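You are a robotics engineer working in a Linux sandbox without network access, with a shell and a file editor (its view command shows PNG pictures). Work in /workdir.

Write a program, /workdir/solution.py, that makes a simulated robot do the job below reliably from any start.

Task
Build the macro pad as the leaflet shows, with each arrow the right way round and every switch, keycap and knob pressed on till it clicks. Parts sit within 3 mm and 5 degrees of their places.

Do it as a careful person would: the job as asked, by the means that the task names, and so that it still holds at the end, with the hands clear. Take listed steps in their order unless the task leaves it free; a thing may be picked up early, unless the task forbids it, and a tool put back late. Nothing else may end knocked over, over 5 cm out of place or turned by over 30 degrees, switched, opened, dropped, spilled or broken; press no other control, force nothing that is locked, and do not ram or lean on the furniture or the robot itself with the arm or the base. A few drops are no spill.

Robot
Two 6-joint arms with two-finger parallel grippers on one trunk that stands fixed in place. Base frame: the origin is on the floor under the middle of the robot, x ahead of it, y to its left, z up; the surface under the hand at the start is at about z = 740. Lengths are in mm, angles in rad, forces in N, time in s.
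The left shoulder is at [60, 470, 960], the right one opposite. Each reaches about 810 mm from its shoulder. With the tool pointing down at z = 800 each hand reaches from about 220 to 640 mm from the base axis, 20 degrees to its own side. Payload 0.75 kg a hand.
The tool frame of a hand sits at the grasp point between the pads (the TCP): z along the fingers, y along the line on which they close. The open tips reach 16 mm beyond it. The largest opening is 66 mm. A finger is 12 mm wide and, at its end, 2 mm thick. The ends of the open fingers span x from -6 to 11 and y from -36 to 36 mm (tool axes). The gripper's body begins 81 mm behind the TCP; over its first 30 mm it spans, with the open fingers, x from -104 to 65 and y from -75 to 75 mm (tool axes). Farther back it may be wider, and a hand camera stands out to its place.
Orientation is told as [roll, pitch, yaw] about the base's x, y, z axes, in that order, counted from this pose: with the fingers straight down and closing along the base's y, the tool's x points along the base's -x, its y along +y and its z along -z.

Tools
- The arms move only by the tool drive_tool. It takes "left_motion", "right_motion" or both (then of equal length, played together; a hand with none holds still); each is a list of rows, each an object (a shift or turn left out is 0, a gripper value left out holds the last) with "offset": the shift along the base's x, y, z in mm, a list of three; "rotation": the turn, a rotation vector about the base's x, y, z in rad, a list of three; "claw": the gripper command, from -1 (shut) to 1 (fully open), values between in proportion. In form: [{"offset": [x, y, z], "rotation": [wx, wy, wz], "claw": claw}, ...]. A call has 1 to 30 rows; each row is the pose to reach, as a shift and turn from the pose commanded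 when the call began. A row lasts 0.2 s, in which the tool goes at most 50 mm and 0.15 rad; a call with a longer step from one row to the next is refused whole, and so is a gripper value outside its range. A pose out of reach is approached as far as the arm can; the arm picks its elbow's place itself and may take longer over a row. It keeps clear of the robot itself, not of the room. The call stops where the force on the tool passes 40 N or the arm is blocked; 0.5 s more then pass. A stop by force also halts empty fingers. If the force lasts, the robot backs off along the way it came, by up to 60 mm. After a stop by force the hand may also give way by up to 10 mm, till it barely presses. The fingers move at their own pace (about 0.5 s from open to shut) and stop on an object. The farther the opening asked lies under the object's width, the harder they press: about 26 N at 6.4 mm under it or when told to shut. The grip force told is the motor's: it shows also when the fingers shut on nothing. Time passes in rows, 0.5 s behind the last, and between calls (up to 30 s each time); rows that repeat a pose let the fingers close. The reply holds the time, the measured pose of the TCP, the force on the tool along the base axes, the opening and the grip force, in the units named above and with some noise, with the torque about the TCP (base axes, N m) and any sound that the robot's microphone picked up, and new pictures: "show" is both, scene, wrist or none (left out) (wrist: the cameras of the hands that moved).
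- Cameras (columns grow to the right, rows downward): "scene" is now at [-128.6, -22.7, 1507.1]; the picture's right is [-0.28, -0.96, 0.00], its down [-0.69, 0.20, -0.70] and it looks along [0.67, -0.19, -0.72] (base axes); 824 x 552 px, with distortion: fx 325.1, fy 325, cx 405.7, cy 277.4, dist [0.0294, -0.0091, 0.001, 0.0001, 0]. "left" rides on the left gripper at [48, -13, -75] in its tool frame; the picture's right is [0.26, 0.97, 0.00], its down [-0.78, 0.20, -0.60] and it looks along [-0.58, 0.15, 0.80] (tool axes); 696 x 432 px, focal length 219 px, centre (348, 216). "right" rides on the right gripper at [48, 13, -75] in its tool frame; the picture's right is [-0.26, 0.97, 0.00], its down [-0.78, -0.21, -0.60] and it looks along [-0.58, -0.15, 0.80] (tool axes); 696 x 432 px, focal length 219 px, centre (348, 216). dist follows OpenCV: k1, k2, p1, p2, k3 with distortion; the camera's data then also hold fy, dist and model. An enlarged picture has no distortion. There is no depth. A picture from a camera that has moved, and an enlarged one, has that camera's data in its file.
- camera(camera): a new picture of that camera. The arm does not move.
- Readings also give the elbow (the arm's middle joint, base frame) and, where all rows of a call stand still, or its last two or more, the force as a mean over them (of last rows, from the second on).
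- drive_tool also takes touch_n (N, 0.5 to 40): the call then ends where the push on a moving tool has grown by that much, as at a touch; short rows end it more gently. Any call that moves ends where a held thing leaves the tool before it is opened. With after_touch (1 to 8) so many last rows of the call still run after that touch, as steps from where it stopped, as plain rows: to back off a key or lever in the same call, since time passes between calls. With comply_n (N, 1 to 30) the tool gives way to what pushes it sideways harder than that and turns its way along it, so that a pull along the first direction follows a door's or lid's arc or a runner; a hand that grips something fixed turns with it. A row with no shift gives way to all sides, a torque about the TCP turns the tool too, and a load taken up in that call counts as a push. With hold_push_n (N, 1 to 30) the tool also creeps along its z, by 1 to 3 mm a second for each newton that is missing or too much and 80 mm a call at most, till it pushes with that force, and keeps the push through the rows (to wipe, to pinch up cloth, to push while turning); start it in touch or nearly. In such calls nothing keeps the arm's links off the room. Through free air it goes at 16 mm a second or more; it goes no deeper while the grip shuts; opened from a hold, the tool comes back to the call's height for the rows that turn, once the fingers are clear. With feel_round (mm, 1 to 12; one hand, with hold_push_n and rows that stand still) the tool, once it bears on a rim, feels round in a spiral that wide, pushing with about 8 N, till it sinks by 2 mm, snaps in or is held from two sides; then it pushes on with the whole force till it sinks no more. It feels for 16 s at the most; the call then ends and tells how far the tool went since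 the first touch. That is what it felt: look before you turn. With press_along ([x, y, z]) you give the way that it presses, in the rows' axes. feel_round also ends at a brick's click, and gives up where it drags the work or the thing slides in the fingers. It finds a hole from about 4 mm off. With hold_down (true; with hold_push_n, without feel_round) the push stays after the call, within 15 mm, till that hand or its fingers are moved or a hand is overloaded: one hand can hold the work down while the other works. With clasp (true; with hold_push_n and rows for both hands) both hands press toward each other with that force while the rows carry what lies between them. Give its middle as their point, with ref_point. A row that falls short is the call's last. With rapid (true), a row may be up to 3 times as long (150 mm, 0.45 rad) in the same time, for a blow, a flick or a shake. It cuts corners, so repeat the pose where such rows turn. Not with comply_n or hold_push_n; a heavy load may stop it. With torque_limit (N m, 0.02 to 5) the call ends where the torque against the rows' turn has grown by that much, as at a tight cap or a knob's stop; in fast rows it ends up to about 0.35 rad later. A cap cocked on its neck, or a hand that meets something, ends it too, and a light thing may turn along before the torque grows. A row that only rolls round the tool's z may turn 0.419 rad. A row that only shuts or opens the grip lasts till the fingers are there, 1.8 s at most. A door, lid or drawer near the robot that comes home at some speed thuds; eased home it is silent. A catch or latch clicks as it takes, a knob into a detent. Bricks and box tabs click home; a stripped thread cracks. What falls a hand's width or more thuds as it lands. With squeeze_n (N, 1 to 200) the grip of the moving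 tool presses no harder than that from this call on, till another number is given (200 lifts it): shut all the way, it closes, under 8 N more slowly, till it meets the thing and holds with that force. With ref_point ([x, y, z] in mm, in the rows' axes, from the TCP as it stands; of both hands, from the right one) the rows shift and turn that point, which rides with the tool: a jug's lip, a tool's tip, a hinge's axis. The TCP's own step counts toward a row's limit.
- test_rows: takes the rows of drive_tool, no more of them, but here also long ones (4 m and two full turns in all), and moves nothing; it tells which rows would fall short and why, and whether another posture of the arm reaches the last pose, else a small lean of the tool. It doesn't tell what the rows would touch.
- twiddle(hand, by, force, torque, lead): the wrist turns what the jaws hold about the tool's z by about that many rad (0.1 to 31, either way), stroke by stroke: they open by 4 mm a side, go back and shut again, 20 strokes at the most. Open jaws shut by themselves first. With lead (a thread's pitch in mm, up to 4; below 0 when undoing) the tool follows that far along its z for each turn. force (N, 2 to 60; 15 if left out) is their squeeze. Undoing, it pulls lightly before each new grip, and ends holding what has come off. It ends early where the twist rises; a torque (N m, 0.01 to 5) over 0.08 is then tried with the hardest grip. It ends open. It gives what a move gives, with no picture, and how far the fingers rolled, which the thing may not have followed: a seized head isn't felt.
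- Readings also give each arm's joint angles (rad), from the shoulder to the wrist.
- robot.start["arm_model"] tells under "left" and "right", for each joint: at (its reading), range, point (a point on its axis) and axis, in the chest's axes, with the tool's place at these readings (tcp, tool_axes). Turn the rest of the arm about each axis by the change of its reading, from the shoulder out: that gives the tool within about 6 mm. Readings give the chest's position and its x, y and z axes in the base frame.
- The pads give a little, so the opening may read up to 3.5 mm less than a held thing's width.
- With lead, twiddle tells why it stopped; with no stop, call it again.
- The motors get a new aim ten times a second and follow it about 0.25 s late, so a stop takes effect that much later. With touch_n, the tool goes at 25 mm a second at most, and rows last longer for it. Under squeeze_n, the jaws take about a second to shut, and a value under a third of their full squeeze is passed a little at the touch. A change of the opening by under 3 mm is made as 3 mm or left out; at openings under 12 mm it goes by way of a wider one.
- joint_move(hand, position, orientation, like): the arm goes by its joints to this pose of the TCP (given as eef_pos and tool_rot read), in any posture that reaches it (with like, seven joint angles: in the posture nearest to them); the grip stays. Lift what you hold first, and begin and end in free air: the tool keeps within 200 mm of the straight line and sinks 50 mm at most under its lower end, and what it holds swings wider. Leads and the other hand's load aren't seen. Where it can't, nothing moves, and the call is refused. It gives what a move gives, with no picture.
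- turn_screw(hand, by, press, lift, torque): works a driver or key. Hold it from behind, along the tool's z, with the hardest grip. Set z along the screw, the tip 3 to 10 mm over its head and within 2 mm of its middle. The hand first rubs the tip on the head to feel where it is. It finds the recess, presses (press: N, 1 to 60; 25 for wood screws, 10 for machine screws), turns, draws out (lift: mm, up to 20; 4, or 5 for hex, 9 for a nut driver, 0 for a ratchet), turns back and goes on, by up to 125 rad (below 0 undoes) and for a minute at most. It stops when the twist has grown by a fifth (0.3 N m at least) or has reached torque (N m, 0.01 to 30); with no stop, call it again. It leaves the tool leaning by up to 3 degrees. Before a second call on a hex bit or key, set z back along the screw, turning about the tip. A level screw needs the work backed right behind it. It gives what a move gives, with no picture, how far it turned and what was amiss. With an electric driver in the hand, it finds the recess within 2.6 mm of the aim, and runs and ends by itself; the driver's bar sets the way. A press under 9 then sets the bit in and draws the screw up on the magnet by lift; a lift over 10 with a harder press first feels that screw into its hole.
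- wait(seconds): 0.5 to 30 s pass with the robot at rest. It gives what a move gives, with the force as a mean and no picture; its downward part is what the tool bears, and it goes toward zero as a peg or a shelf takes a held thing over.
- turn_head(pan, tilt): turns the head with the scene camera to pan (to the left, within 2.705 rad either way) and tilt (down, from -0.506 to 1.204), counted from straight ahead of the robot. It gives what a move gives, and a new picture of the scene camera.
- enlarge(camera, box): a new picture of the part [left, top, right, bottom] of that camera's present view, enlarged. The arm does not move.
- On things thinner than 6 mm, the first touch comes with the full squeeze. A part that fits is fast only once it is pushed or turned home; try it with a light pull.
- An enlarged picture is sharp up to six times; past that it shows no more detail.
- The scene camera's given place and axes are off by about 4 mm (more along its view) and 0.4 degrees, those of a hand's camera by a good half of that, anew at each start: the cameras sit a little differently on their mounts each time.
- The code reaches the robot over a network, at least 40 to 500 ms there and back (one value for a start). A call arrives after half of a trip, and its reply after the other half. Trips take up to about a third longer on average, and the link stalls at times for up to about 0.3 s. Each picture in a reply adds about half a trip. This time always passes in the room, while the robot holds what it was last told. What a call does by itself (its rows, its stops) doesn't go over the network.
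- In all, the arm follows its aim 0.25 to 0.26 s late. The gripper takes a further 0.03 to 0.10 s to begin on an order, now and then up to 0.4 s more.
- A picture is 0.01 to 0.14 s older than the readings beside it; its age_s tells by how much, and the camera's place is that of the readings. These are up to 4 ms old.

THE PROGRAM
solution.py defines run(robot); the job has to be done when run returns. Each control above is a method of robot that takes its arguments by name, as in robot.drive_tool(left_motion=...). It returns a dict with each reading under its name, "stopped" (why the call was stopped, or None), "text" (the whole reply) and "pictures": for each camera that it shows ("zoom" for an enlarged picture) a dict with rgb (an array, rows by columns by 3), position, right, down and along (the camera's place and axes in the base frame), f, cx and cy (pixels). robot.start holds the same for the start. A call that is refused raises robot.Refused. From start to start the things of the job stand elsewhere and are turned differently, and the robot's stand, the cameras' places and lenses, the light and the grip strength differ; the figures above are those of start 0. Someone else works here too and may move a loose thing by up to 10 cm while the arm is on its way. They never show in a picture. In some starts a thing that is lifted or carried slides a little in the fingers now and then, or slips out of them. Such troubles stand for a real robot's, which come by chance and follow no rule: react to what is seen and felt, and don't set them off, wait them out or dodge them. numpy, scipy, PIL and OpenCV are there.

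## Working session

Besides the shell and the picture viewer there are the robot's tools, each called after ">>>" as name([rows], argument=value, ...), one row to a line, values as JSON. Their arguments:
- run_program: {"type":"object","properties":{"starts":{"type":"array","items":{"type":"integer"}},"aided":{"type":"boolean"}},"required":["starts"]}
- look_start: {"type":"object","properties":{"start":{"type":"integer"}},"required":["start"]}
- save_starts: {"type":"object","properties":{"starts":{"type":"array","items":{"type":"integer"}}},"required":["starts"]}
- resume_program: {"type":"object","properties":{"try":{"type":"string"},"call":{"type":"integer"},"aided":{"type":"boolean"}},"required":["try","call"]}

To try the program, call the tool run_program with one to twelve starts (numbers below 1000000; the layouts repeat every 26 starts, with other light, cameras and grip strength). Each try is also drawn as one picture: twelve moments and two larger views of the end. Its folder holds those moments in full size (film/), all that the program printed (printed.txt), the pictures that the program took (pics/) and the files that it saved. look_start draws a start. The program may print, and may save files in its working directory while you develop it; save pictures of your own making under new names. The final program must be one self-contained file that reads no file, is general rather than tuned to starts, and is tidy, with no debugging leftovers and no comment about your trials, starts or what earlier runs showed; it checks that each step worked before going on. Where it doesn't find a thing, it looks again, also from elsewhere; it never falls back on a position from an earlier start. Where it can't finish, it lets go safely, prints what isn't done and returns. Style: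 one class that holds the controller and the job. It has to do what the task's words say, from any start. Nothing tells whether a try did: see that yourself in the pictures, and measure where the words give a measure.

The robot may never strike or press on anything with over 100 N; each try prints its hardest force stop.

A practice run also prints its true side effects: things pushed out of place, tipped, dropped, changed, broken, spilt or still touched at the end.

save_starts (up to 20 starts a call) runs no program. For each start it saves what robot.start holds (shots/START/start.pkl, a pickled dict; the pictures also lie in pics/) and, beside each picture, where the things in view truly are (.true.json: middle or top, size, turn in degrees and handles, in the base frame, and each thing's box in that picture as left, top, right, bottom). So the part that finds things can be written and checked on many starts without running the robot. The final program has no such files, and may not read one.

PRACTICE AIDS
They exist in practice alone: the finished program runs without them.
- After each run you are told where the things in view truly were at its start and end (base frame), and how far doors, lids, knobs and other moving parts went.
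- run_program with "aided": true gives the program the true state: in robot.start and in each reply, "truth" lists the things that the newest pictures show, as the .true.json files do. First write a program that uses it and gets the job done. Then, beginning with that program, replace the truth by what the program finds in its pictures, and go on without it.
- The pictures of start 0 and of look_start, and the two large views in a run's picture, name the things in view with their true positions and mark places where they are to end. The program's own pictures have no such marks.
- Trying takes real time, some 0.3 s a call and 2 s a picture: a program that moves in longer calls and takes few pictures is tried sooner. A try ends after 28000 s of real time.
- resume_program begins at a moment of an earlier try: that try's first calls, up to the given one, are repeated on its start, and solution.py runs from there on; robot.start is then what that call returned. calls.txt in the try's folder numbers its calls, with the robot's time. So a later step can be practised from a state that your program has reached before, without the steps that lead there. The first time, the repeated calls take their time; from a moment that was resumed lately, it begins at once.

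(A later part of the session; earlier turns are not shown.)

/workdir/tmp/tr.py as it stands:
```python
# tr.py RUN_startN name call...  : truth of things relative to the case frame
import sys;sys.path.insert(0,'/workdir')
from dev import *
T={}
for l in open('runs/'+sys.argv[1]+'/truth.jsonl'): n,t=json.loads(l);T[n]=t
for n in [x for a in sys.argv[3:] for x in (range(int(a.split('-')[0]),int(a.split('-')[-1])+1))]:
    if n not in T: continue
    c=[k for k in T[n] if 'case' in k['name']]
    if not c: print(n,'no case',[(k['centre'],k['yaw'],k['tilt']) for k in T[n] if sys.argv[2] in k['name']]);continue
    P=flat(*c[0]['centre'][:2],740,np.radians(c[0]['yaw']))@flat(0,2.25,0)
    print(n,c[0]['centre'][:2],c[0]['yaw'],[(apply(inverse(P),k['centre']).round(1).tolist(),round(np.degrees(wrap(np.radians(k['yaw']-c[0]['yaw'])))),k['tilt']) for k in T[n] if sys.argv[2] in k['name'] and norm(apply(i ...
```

```bash
cd /workdir; cat e18.py xp.py
```

```text
class XQ(XP):
    def old_feel(self, hand, seat):
        thing = hand.load;self.ref=seat;log(self.at(),'feel',thing.name,'old')
        low = (hand.arm.shoulder - seat[:3, 3]) * [1, 1, 0]
        if thing.kind != "knob":
            low = seat[:3, :2] @ np.where(low @ seat[:3, :2] < 0, -1, 1)
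        low /= norm(low)
        back = low if thing.kind == "switch" else -low
        rim = raised(seat, thing.drop)
        deep, force = (1.5, 3.0) if thing.kind == "knob" else (0.9, 2.2)
        def tipped(short, height, share=1.0):
            return moved(rim, np.r_[height * UP - short * back, share * thing.lean * np.cross(UP, low)]) @ inverse(hand.hold)
        self.settle(hand, tipped(2.3, 3.5), (0.9,0.9,1.5), 3, 10)
        self.drive(hand, [self.angles_for(hand, tipped(2.3, height)) for height in (2, 0.5, -deep, -deep, -deep)])
        z=self.height_over(hand,seat)
        self.drive(hand, [self.bearing(hand, tipped(2.3 * max(1 - 1.4 * share, 0), -deep - share), share * force * back)
                          for share in np.r_[np.linspace(0.08, 1, 13), 1, 1]])
        self.drive(hand, [self.bearing(hand, tipped(0, -deep - 1 - 1.6 * share, 1 - share), min(2 - 2 * share, 1) * force * back)
                          for share in np.r_[np.linspace(0.15, 1, 7), 1, 1]])
        return z
    def snap_on(s,h):
        t=h.load;s.snapped=False
        if not getattr(t,'tested',0):
          t.tested=1;first=s.chance.integers(4)
          for k in range({'switch':4,'cap':2,'knob':8}[t.kind]):
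            seat=s.hover(h,t.drop+20);hold=h.hold
            v=int(first+k)%4;off=s.chance.uniform(-1,1,2);aim=seat@flat(*off,0);n=s.robot.n
            rim=s.old_feel(h,aim) if v==0 else s.feel_in(h,aim,*[(3.5,2),(5,3),(5,1.2)][v-1])
            z0=s.height_over(h,seat);z=s.follow_down(h,aim)
            c=[x for x in s.robot.truth or [] if norm(np.array(x['centre'][:2])-seat[:2,3])<12 and {'switch':'key switch','cap':'keycap','knob':'knob'}[t.kind] in x['name']]
            inward=unit((h.arm.shoulder-seat[:3,3])*[1,1,0]);d=aim[:3,3]-seat[:3,3]
            row=dict(kind=t.kind,v=v,n=n,rad=d@inward,tan=d@np.cross(UP,inward),rim=rim,z0=z0,z=z,true=(c[0]['centre'][2],c[0]['tilt']) if c else None,snapped=s.snapped,tilt=np.pi-tilt_of(s.tool(h)),skew=float(np.abs(inward@seat[:3,:2]).max()))
            if not s.snapped:
                s.drive(h,[h.angles]*2);s.travel(h,raised(s.tool(h),t.drop+6));s.ref=None;s.see_load(h);row['slid']=deg(gap(hold,h.hold)).tolist()
            open('trials.jsonl','a').write(json.dumps(row)+'\n')
            if s.snapped: s.let_go(h);return s.count_in(t)
        super().snap_on(h)
def run(robot):
    s=XQ(Spy(robot))
    s.run()
    print('real',round(time.time()-s.robot.t0))


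import pickle, base64, time, json
np.set_printoptions(precision=2,suppress=True,linewidth=170)
def deg(g): return np.r_[g[:3],np.degrees(g[3:])].round(1)
import sys,types;_m=types.ModuleType("padmod");_m.Record=Record;Record.__module__="padmod";sys.modules["padmod"]=_m
LOG=[]
def log(*a): LOG.append(' '.join(str(x) for x in a));open('log.txt','a').write(LOG[-1]+'\n')
class Spy:
    def __init__(s,robot,n=0): s.r=robot;s.start=robot.start;s.Refused=robot.Refused;s.n=n;s.last=robot.start;s.t0=time.time();s.truth=None
    def __getattr__(s,name):
        def f(**kw):
            r=getattr(s.r,name)(**kw);s.n+=1
            if 'time_s' in r: s.last=r
            if r.get('truth'): s.truth=r['truth'];open('truth.jsonl','a').write(json.dumps([s.n,r['truth']])+'\n')
            extra=[x for x in r['text'].split('\n') if x.strip() and not x.startswith(('left_','right_','time_s','chest','head pan','left joints','right joints','stops so far'))]
            if r.get('stopped') or (extra and name in('drive_tool','joint_move')): log('   !!',s.n,r.get('stopped'),' '.join(extra)[:260])
            return r
        return f
class XP(MacroPadBuilder):
    STOP=None
    def at(s): return f"[{s.robot.n} {s.robot.last['time_s']:.0f}s]"
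    def checkpoint(s):
        r=s.robot;s.robot=None;s.calls=r.n;pickle.dump(s.__dict__,open(f'ck_{r.n:04d}.ck','wb'));s.robot=r
    def match_in(s,view,shape,frame,doubt):
        f=super().match_in(view,shape,frame,doubt)
        log('     fit',s.robot.n,len(shape.corners),round(f.score,2),f.count,deg(gap(frame,f.frame)),'sd',deg(np.sqrt(np.diag(doubt))))
        img=np.ascontiguousarray(view.rgb).copy();p=edge_points(view,shape,f.frame,6)
        for u in project(view,apply(f.frame,p.local)): cv2.circle(img,(int(u[0]*16),int(u[1]*16)),14,(0,255,255),-1,cv2.LINE_AA,4)
        s.k=s.k+1 if getattr(s,'kn',0)==s.robot.n else 0;s.kn=s.robot.n
        cv2.imwrite(f'fit_{s.robot.n:04d}_{s.k}.jpg',img[...,::-1],[1,75])
        open('fits.jsonl','a').write(json.dumps([s.robot.n,len(shape.corners),f.score,(inverse(view.frame)@f.frame).round(5).tolist(),view.frame.round(5).tolist()])+'\n')
        return f
    def scene_view(s):
        v=super().scene_view();cv2.imwrite(f'scene_{s.robot.n:04d}.jpg',v.rgb[...,::-1],[1,94,cv2.IMWRITE_JPEG_SAMPLING_FACTOR,cv2.IMWRITE_JPEG_SAMPLING_FACTOR_444]);pickle.dump((v.frame,v.f,v.middle),open(f'scene_{s.robot.n:04d}.pkl','wb'));return v
    def adopt(s,view,things,sightings):
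        log('   adopt',things[0].name,len(things),[(round(f.score,2),*f.frame[:2,3].round().tolist()) for f in sightings[:len(things)+1]]);super().adopt(view,things,sightings)
    def survey(s):
        super().survey();log(s.at(),'survey missing',[t.name for t in s.missing()])
    def find_fingers(s,h):
        r=super().find_fingers(h);log('   fingers',r,h.mount[:3,3]-h.told_mount[:3,3]);return r
    def prepare(s):
        super().prepare()
        for h in s.hands: log('   errors',np.degrees(s.errors[h.slot][:8]).round(1),s.errors[h.slot][8].round(1))
    def drive(s,h,stops,opening=None,**kw):
        try: super().drive(h,stops,opening,**kw)
        finally:
            ref=getattr(s,'ref',None)
            if getattr(s,'lay',None) is not None and s.pad.frame is not None: ref=s.pad.frame@s.lay.seat
            if ref is not None and h.load is not None: log('      rel',s.robot.n,deg(gap(np.eye(4),inverse(ref)@s.tool(h)@h.hold)),'F',h.force,'o',h.opening)
            else: log('      drv',s.robot.n,deg(gap(s.true_tool(h,h.plan)[0],s.tool(h))),'F',h.force,'o',h.opening)
    def take(s,t,w):
        log(s.at(),'take',t.name,w.hand.name,w.grasp[0],round(TILTS[w.grasp[1]],2),'cost',round(w.cost,1),'at',t.frame[:3,3].round(),round(np.degrees(yaw_of(t.frame))),'tilt',round(np.degrees(tilt_of(t.frame))),'stop',None if w.stop is None else (w.stop[:2,3].round(),round(np.degrees(yaw_of(w.stop)))))
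        return super().take(t,w)
    def see_load(s,h):
        first=h.first_hold;super().see_load(h);log('    load',deg(gap(first,h.hold)),'SLID' if h.first_hold is not first else '')
    def feel_in(s,h,seat,*a):
        T=seat@inverse(h.hold);log(s.at(),'feel',h.load.name,'span',round(norm(wrist_of(h.arm,T))),'q',s.angles_for(h,T),'tilt',round(np.pi-tilt_of(T),2),a);s.ref=seat
        s.tries=getattr(s,'tries',[])+[h.load.kind[0]]
        return super().feel_in(h,seat,*a)
    def let_go(s,h):
        s.ref=None;return super().let_go(h)
    def hover(s,h,*a):
        s.ref=None;return super().hover(h,*a)
    def press(s,h,forces):
        super().press(h,forces);log(s.at(),'pressed',h.load and h.load.name,s.snapped);s.tries+=[('+' if s.snapped else '-') if h.load else ('!' if s.snapped else '?')]
    def check_laid(s,h,t):
        if t.lean or t is s.pad: return super().check_laid(h,t)
        f=t.frame;r=super().check_laid(h,t);g=deg(gap(np.eye(4),inverse(s.pad.frame@t.seat)@f))
        if norm(g[:3])<20: log(s.at(),'laid',t.name,g,r);s.tries=getattr(s,'tries',[])+[t.kind[0].upper()+('+' if r else '-')]
        return r
    def lay_in(s,h):
        s.lay=h.load
        try: super().lay_in(h)
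        finally: s.lay=None
    def recover(s,parts):
        log(s.at(),'RECOVER')
        try: return super().recover(parts)
        except Mishap as m: log(s.at(),'MISHAP',m);raise
    def best_station(s):
        t=time.process_time();w=super().best_station();log(s.at(),'station',round(w.cost,1),'stay',s.station_costs(s.pad.frame[None]).round(1),'pad',s.pad.frame[:2,3].round(),round(np.degrees(yaw_of(s.pad.frame))),'cpu',round(time.process_time()-t));return w
    def advance(s,parts):
        s.checkpoint()
        if s.STOP and s.STOP(): raise StopIteration
        try: return super().advance(parts)
        except Mishap as m: log(s.at(),'MISHAP',m);raise
def run(robot):
    s=XP(Spy(robot))
    for blob in globals().get('BLOBS',[]):
        if robot.start['time_s']>0: s.__dict__=pickle.loads(base64.b64decode(blob));s.robot=Spy(robot,s.calls);s.read(robot.start);s.prepare=lambda:None;s.checkpoint=lambda:None
    try: s.run()
    except StopIteration: pass
    print(''.join(getattr(s,'tries',[])),'real',round(time.time()-s.robot.t0))
```

```bash
cd /workdir; cat > tmp/tri.py <<'E'
import json,glob,sys,collections,numpy as np
rows=[]
for f in sorted(glob.glob(f'runs/{sys.argv[1]}_start*/trials.jsonl')):
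    for l in open(f):
        r=json.loads(l);r['run']=f.split('/')[1];rows.append(r)
drop={'switch':5,'cap':2.9,'knob':10}
for k in ('switch','cap','knob'):
    for v in sorted({r['v'] for r in rows}):
        R=[r for r in rows if r['kind']==k and r['v']==v]
        if not R: continue
        print(k,v,len(R),'sunk(read)',sum(r['rim']-r['z']>0.5*drop[k] for r in R),'snapped',sum(r['snapped'] for r in R),'true z',collections.Counter(round(r['true'][0]) if r['true'] else None for r in R).most_common(8))
E
python3 tmp/tri.py 037; head -c 900 runs/037_start27/trials.jsonl
```

```text
switch 0 46 sunk(read) 30 snapped 0 true z [(763, 30), (764, 10), (766, 3), (767, 3)]
switch 1 46 sunk(read) 34 snapped 0 true z [(763, 44), (766, 2)]
switch 2 46 sunk(read) 30 snapped 0 true z [(763, 45), (766, 1)]
switch 3 47 sunk(read) 32 snapped 1 true z [(763, 46), (762, 1)]
cap 0 22 sunk(read) 8 snapped 0 true z [(770, 21), (772, 1)]
cap 1 22 sunk(read) 0 snapped 0 true z [(770, 20), (771, 2)]
cap 2 25 sunk(read) 0 snapped 0 true z [(770, 25)]
cap 3 25 sunk(read) 0 snapped 0 true z [(770, 25)]
knob 0 19 sunk(read) 18 snapped 0 true z [(770, 11), (None, 6), (779, 1), (772, 1)]
knob 1 19 sunk(read) 14 snapped 0 true z [(770, 7), (None, 6), (779, 3), (771, 1), (769, 1), (775, 1)]
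knob 2 18 sunk(read) 13 snapped 0 true z [(None, 6), (770, 5), (779, 3), (772, 2), (771, 2)]
knob 3 19 sunk(read) 18 snapped 0 true z [(770, 11), (None, 6), (779, 1), (772, 1)]
{"kind": "switch", "v": 2, "n": 100, "rad": 0.2707067184991982, "tan": 0.4953454280423351, "rim": 4.236308288172836, "z0": 3.4589369969012296, "z": 3.142431144443208, "true": [766.0, 1], "snapped": false, "tilt": 0.09300417506433822, "skew": 0.9952626022604201, "slid": [-0.1, -0.1, 0.1, 0.8, -0.2, 0.0]}
{"kind": "switch", "v": 3, "n": 111, "rad": -0.4376519022337303, "tan": 0.5730204812205145, "rim": 0.765717086957693, "z0": 0.5604572292401144, "z": 0.560248759093497, "true": [763.0, 1], "snapped": false, "tilt": 0.06931523761724279, "skew": 0.9971390751748457, "slid": [-0.1, 0.0, 0.2, 0.1, -0.0, -0.0]}
{"kind": "switch", "v": 0, "n": 123, "rad": 0.2765671854822108, "tan": -0.051314547499126784, "rim": 3.261802453205746, "z0": 1.5022109536237167, "z": 1.5027625634315882, "true": [763.0, 1], "snapped": false, "tilt": 0.09114782938769972, "skew": 0.9998557639711215, "slid": [-0.2, 0.2, 0.5
```

```bash
cd /workdir; cat >> tmp/tri.py <<'E'
for k in ('switch','cap','knob'):
    by=collections.defaultdict(list)
    for r in rows:
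        if r['kind']==k and r['v']>0: by[round(r['true'][0]) if r['true'] else -1].append(r)
    for z,R in sorted(by.items()):
        print(k,z,len(R),'z',np.percentile([r['z'] for r in R],[0,10,50,90,100]).round(1),'rim',np.percentile([r['rim'] for r in R],[0,10,50,90,100]).round(1))
for r in rows:
    if r['kind']=='knob' and (r['z']>3 or r['true'] and r['true'][0]!=770): print(r['run'],r['n'],'v',r['v'],*[f"{k} {r[k]:.1f}" for k in ('rad','tan','rim','z0','z','tilt')],r['true'],r.get('slid'))
E
python3 tmp/tri.py 037 | tail -n +13
```

```text
switch 762 1 z [2.5 2.5 2.5 2.5 2.5] rim [7.2 7.2 7.2 7.2 7.2]
switch 763 135 z [-0.6  0.6  1.2  1.7  2.5] rim [0.3 1.5 4.5 5.4 6.2]
switch 766 3 z [3.1 3.2 3.3 3.3 3.3] rim [4.2 4.4 4.8 5.  5.1]
cap 770 70 z [-0.1  0.5  1.   1.3  1.6] rim [0.4 1.  1.6 2.1 2.6]
cap 771 2 z [1.4 1.5 2.2 2.8 2.9] rim [1.4 1.4 1.8 2.1 2.2]
knob -1 18 z [-0.2  0.2  0.8  4.  10.2] rim [7.4 8.2 8.8 9.2 9.3]
knob 769 1 z [1.5 1.5 1.5 1.5 1.5] rim [10. 10. 10. 10. 10.]
knob 770 23 z [0.2 0.4 1.  1.8 2.1] rim [ 8.2  8.4  9.   9.5 10.3]
knob 771 3 z [2.1 2.2 2.5 2.5 2.5] rim [ 9.4  9.5 10.  10.5 10.6]
knob 772 3 z [2.1 2.1 2.3 2.6 2.7] rim [6.9 7.  7.5 9.  9.4]
knob 775 1 z [4.7 4.7 4.7 4.7 4.7] rim [9.6 9.6 9.6 9.6 9.6]
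knob 779 7 z [ 8.2  8.7  9.6 10.8 10.9] rim [ 8.2  8.5  8.9 11.8 11.8]
037_start27 745 v 2 rad 0.1 tan -0.7 rim 6.9 z0 3.5 z 2.3 tilt 0.4 [772.0, 10] [-2.2, 0.0, 0.4, 0.5, -8.7, 1.2]
037_start27 756 v 3 rad 0.0 tan 0.8 rim 8.2 z0 9.2 z 8.2 tilt 0.3 [779.0, 10] [1.0, 0.1, -0.9, 0.3, 1.9, -0.0]
037_start32 798 v 2 rad 0.7 tan 0.1 rim 7.5 z0 5.9 z 2.1 tilt 0.0 [772.0, 10] [-1.7, -0.1, -0.0, 0.7, -7.5, -0.3]
037_start35 963 v 0 rad -0.2 tan -0.6 rim 10.4 z0 10.6 z 10.4 tilt 0.4 [779.0, 0] [-0.0, -0.0, 0.0, -0.1, 0.1, 0.0]
037_start35 975 v 1 rad 0.1 tan -1.0 rim 10.7 z0 10.8 z 10.7 tilt 0.4 [779.0, 1] [0.0, -0.0, -0.0, -0.0, 0.4, 0.0]
037_start35 1024 v 1 rad -0.3 tan -0.7 rim 11.8 z0 10.9 z 10.9 tilt 0.4 [779.0, 0] [-0.0, -0.0, 0.0, 0.0, 0.0, 0.0]
037_start35 1037 v 2 rad -0.5 tan -0.7 rim 11.8 z0 10.8 z 10.8 tilt 0.4 [779.0, 2] [0.4, -0.0, -0.3, 0.1, 2.4, -0.0]
037_start38 905 v 2 rad -0.7 tan 0.9 rim 9.3 z0 10.4 z 10.2 tilt 0.2 None [-0.4, 0.1, 0.0, -0.5, -1.4, 0.0]
037_start38 938 v 1 rad 0.5 tan -0.4 rim 9.0 z0 10.0 z 9.5 tilt 0.1 None [0.4, -0.0, -0.0, -0.4, 1.9, 0.2]
037_start38 998 v 3 rad -0.7 tan -0.9 rim 9.4 z0 5.3 z 2.7 tilt 0.3 [772.0, 11] [0.5, 0.4, -0.5, -1.1, 2.4, 0.4]
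037_start38 1013 v 0 rad 0.3 tan 0.7 rim 9.3 z0 8.7 z 2.7 tilt 0.4 [772.0, 9] [0.1, 0.2, -0.3, -0.9, -0.0, 0.3]
037_start38 1026 v 1 rad -1.3 tan 0.1 rim 10.0 z0 6.7 z 2.1 tilt 0.4 [771.0, 8] [-0.6, 0.2, 0.5, -0.7, -1.1, 0.2]
037_start39 897 v 2 rad 0.6 tan -0.2 rim 8.6 z0 9.2 z 8.9 tilt 0.2 [779.0, 1] [0.3, 0.1, -0.5, -0.5, 0.9, -0.2]
037_start39 933 v 1 rad 0.3 tan -0.3 rim 8.9 z0 9.6 z 9.6 tilt 0.1 [779.0, 0] [0.0, -0.0, -0.0, -0.0, 0.0, -0.0]
037_start39 944 v 2 rad 0.4 tan -0.8 rim 8.7 z0 9.4 z 9.3 tilt 0.1 [779.0, 0] [0.1, 0.0, -0.1, 0.0, 0.2, 0.1]
037_start44 965 v 1 rad -0.1 tan -0.5 rim 10.0 z0 4.4 z 1.5 tilt 0.3 [769.0, 0] [-0.0, 0.0, 0.1, -0.1, 0.3, 0.2]
037_start44 976 v 2 rad -0.3 tan -0.9 rim 10.6 z0 4.8 z 2.5 tilt 0.3 [771.0, 9] [1.1, -0.0, -0.7, 0.2, 4.6, -2.4]
037_start47 816 v 2 rad 0.1 tan 0.9 rim 9.4 z0 7.4 z 2.5 tilt 0.2 [771.0, 2] [-0.2, -0.0, -0.2, -0.0, -1.4, -0.1]
037_start47 951 v 1 rad -0.8 tan -0.7 rim 9.6 z0 9.6 z 4.7 tilt 0.2 [775.0, 23] [0.9, 0.3, -1.7, 0.5, 0.0, -0.5]
```

```bash
cd /workdir; grep -n -E "^\[|!!|rel|load" runs/037_start44/log.txt | awk -F'[][ ]' '1' | grep -A40 -E "^[0-9]+:\[95[0-9] " | cut -c1-170 | head -60; python3 tmp/tr.py 037_start44 knob 955 960 965 970 976 980 2>&1 | head -20
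```

```text
1299:[951 1802s] feel gold old
1300:      rel 952 [  0.    3.7  11.1 -16.1  -5.    0.1] F [-0.8  0.8  1.6] o 17.9
1301:      rel 953 [ -0.4   0.9  15.1 -16.7  -5.    0.1] F [ 0.  -0.3  1.5] o 17.9
1302:      rel 954 [ -0.4   2.7  13.6 -16.3  -5.    0. ] F [0.8 0.2 1.2] o 17.9
1303:      rel 955 [  0.1   2.1  11.1 -16.4  -5.2   0.1] F [-0.6  1.8  5.8] o 17.9
1304:      rel 956 [  1.1  -1.4   9.4 -16.3  -5.5  -0.3] F [-5.3  7.   1.1] o 17.9
1305:      rel 957 [-0.2 -0.6  5.4 -0.1 -0.3 -0.2] F [-2.   4.5  0.8] o 17.9
1306:      rel 958 [ 0.1 -1.3  2.6 -0.4  0.3  0.1] F [-1.6  2.6  6.7] o 17.9
1307:      rel 959 [ 0.5 -1.6  2.6 -0.3  0.   0.2] F [-1.7  2.5  7.1] o 17.9
1308:      rel 960 [ 0.4 -2.   3.  -0.3  0.   0.1] F [-2.4  2.9 -2.1] o 17.9
1309:      rel 961 [-0.1 -2.1 17.5 -0.4  0.3  0.1] F [ 0.5 -0.4 -2.3] o 17.9
1312:    load [ 1.4  0.1  0.2 -0.4  1.2  0.2] 
1316:    load [ 1.4 -0.   0.1 -0.4  1.1  0. ] 
1318:[965 1827s] feel gold span 545 q [ 0.98  0.9   1.11 -0.32  0.99  1.14] tilt 0.33 (3.5, 2)
1319:      rel 966 [ -0.5   2.3  12.5 -16.5  -5.2   0. ] F [-0.5 -0.1  0.9] o 17.9
1320:      rel 967 [ -0.3   2.7  10.  -16.7  -4.8   0.8] F [-1.1  1.3  8. ] o 17.9
1321:      rel 968 [ -0.2  -0.7   7.7 -16.2  -5.2  -0.1] F [-3.2  4.4  0.1] o 17.9
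1322:      rel 969 [-1.3  0.4  4.4  0.3  0.3  0.1] F [-2.3  4.4  0.5] o 17.9
1323:      rel 970 [-0.9 -0.7  1.5 -0.2 -0.2  0. ] F [-1.7 -0.1  9.8] o 17.9
1324:      rel 971 [-0.7 -1.4  1.9 -0.3 -0.2  0.1] F [-0.6  0.2 -2.3] o 17.9
1325:      rel 972 [ 0.2 -1.6 19.8 -0.4 -0.5  0.1] F [-0.7  0.9 -1.6] o 17.9
1328:    load [ 1.4  0.   0.2 -0.5  1.4  0.2] 
1332:    load [ 1.4 -0.   0.1 -0.4  1.2  0.1] 
1334:[976 1846s] feel gold span 546 q [ 0.98  0.91  1.1  -0.32  1.    1.14] tilt 0.33 (5, 3)
1335:      rel 977 [  0.4   2.1  13.6 -16.7  -5.2   0.2] F [-0.2 -0.1  0.9] o 17.9
1336:      rel 978 [  0.    3.1  12.4 -16.3  -5.1   0.2] F [-0.1 -0.1  0.6] o 17.9
1337:      rel 979 [ -0.5   1.8  13.7 -16.5  -5.1  -0. ] F [ 0.8 -0.6  1. ] o 17.9
1338:      rel 980 [ -0.5   2.8  10.6 -16.6  -4.4   1.1] F [ 0.2  0.7 10.7] o 17.9
1339:      rel 981 [  1.1  -1.4  10.6 -16.4  -5.   -0.1] F [-2.4  3.8  2.7] o 17.9
1340:      rel 982 [-1.6  0.5  4.8 -0.1  1.   0.1] F [-1.7  3.1  0.5] o 17.9
1341:      rel 983 [-1.4  0.3  2.7 -0.1  0.4 -0.1] F [-0.6  0.2  6. ] o 17.9
1342:      rel 984 [-1.4  0.2  2.5 -0.1  0.4 -0. ] F [-1.3  2.7  6. ] o 17.9
1343:      rel 985 [-1.7 -0.7  4.6  0.   0.6 -0.4] F [ 0.6 -2.5 -3. ] o 17.9
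1344:      rel 986 [-3.2 -0.8 20.2 -0.   1.  -0.6] F [-0.2  0.4 -2.7] o 17.9
1347:    load [ 2.5 -0.  -0.6 -0.2  5.9 -2.3] SLID
1351:    load [ 0.6  0.1 -0.7 -1.2  3.8  0.9] SLID
1353:[990 1872s] MISHAP the case is not where it was
1354:[990 1872s] RECOVER
1359:[1000 1883s] survey missing ['case']
1363:    load [-0.2  0.   0.2  0.1 -0.3 -0.1] 
1372:[1014 1905s] survey missing ['case', 'gold']
955 [389.0, 46.0] -68.0 [([34.8, 11.7, 38.0], -126, 18)]
960 [389.0, 46.0] -68.0 [([40.9, 13.6, 30.0], -127, 1)]
965 [389.0, 46.0] -68.0 [([39.1, 14.3, 58.0], -127, 1)]
970 [389.0, 45.0] -68.0 [([40.0, 14.0, 29.0], -127, 0)]
976 [389.0, 45.0] -68.0 [([40.0, 14.0, 57.0], -127, 1)]
980 [389.0, 45.0] -68.0 [([36.3, 15.5, 38.0], -125, 17)]
```

```bash
cd /workdir; grep -h "!!" runs/037_start*/log.txt | sed -E 's/^ +!! [0-9]+ //; s/[0-9.]+/N/g' | sort | uniq -c | sort -rn | cut -c1-220 | head -20
```

```text
    103 None heard: snap
      3 stopped in row N (right hand): the force on the tool passed its limit at N N (the readings are from after the stop); the commanded pose is now the measured one stopped in row N (right hand): the force on the tool
      2 stopped in row N (left hand): the held thing left the tool; the commanded pose is now the measured one stopped in row N (left hand): the held thing left the tool; the commanded pose is now the measured one
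      1 None right hand out of reach, approached as far as the arm can: row N (row N: joint N at its end (N is at the shoulder); short by N mm and N rad)
```

```bash
cd /workdir; for s in 35 44; do grep -n -B7 -A14 "left the tool" runs/037_start$s/log.txt | cut -c1-190 | head -34; echo; done; grep -l "left the tool\|slipped" runs/0*/log.txt
```

```text
34-      drv 27 [ 0.2 -1.1 -0.7 -0.1  0.2 -0.2] F [-0.3 -0.2  1.8] o 23.5
35-     fit 28 112 0.59 683 [ 0.2 -0.8  1.   0.2 -0.5  0.3] sd [2.3 2.3 1.  0.4 0.4 1.2]
36-      drv 29 [ 0.2  0.4 -0.9 -0.2  0.2  0.1] F [-0.1 -0.8  0.1] o 23.5
37-      drv 30 [-0.8  2.1 -2.2  0.2  0.2  0.3] F [-0.5 -0.4  1.3] o 23.5
38-      drv 31 [-1.4 -0.1  0.7 -0.1 -0.2 -0.2] F [0.6 0.6 0.9] o 23.5
39-      drv 32 [ 0.6 -0.8 -0.3  0.2 -0.   0. ] F [0.7 0.9 1. ] o 23.5
40-      drv 33 [ 0.5 -0.7 -0.8  0.2 -0.   0.1] F [ 1.1 -0.3  3.6] o 4.6
41:   !! 34 stopped in row 5 (left hand): the held thing left the tool; the commanded pose is now the measured one stopped in row 5 (left hand): the held thing left the tool; the commanded p
42-      rel 34 [ 89.3 167.6  62.7   0.8 -14.7 -89.5] F [ 1.2 -0.5 -2. ] o 0.0
43:[34 72s] MISHAP stopped in row 5 (left hand): the held thing left the tool; the commanded pose is now the measured one
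44-[34 72s] RECOVER
45-      drv 35 [ 3.2 -3.7  9.5 -0.8 -0.7  0. ] F [ 1.4 -0.6 -1.9] o 0.0
46-      drv 38 [-1.1 -0.5  1.4  0.  -0.3 -0.1] F [ 1.9 -0.1  0.9] o 0.0
47-   adopt plate 1 [(0.85, 332.0, -86.0), (0.34, 663.0, 364.0)]
48-   adopt board 1 [(0.74, 400.0, 114.0), (0.48, 378.0, 148.0)]
49-   adopt case 1 [(0.7, 520.0, -12.0)]
50-   adopt switch 6 [(0.66, 465.0, 137.0), (0.66, 543.0, 149.0), (0.65, 597.0, 182.0), (0.62, 431.0, 140.0), (0.6, 360.0, 67.0)]
51-   adopt red 1 [(0.81, 419.0, -53.0), (0.38, 396.0, -323.0)]
52-   adopt orange 1 [(0.77, 478.0, -136.0), (np.float32(0.27), 588.0, 105.0)]
53-   adopt yellow 1 [(0.71, 477.0, -223.0), (0.31, 347.0, -313.0)]
54-   adopt green 1 [(0.78, 385.0, 32.0), (0.29, 300.0, -300.0)]
55-   adopt blue 1 [(0.8, 523.0, -165.0), (0.36, 444.0, -324.0)]
56-   adopt purple 1 [(0.77, 323.0, -201.0)]
57-   adopt gold 1 [(0.74, 587.0, 105.0)]

370-[277 525s] station 33.3 stay [28.3] pad [406.  53.] -41 cpu 3
371-[277 525s] take switch left 3 0.0 cost 0.0 at [403. 248. 740.] 42 tilt 0 stop None
372-      drv 278 [-0.   0.1 -1.   0.1 -0.2  0.3] F [0.8 0.1 1.2] o 31.4
373-     fit 279 120 0.7 379 [-0.8  0.1  0.5 -0.1  0.3  0.2] sd [2.5 2.3 0.7 0.3 0.3 4.1]
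374-      drv 280 [ 0.1 -0.2 -0.9 -0.   0.1 -0. ] F [-0.1 -1.   1.1] o 31.4
375-      drv 281 [ 0.2  0.6 -0.6  0.1  0.1 -0.1] F [-0.3  0.8 -0.3] o 31.4
376-      drv 282 [ 0.5  0.8 -0.9 -0.  -0.1 -0.2] F [ 0.  -1.5  6.9] o 12.2
377:   !! 283 stopped in row 7 (left hand): the held thing left the tool; the commanded pose is now the measured one stopped in row 7 (left hand): the held thing left the tool; the commanded
378-      drv 283 [0. 0. 0. 0. 0. 0.] F [ 1.4 -1.7  0.6] o 0.0
379:[283 540s] MISHAP stopped in row 7 (left hand): the held thing left the tool; the commanded pose is now the measured one
380-[283 540s] RECOVER
381-      drv 284 [ 3.2 -2.2  7.9 -0.5 -0.9 -0.2] F [-0.7 -0.1 -1.2] o 0.0
382-      drv 286 [-1.2 -0.3  0.9  0.  -0.3 -0.3] F [ 2.1 -1.2  0. ] o 0.0
383-   adopt case 1 [(0.68, 405.0, 55.0)]
384-   adopt switch 4 [(0.69, 541.0, 227.0), (0.68, 478.0, 182.0), (0.67, 413.0, 190.0), (0.63, 371.0, 209.0)]
385-   adopt red 1 [(0.83, 594.0, -75.0), (0.36, 396.0, -287.0)]
386-   adopt orange 1 [(0.77, 324.0, 226.0), (np.float32(0.19), 596.0, 195.0)]
387-   adopt yellow 1 [(0.83, 530.0, -163.0), (0.28, 347.0, -262.0)]
388-   adopt green 1 [(0.8, 422.0, -59.0), (0.29, 300.0, -262.0)]
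389-   adopt blue 1 [(0.79, 398.0, -201.0), (0.36, 444.0, -273.0)]
390-   adopt purple 1 [(0.8, 317.0, -130.0)]
391-   adopt gold 1 [(0.75, 596.0, 196.0), (0.27, 723.0, -324.0)]
392-   adopt silver 1 [(0.6, 598.0, -136.0), (np.float32(0.25), 473.0, 180.0)]
393-[293 548s] survey missing []

runs/031_start2/log.txt
runs/031_start7/log.txt
runs/032_start4/log.txt
runs/032_start5/log.txt
runs/037_start35/log.txt
runs/037_start44/log.txt
```

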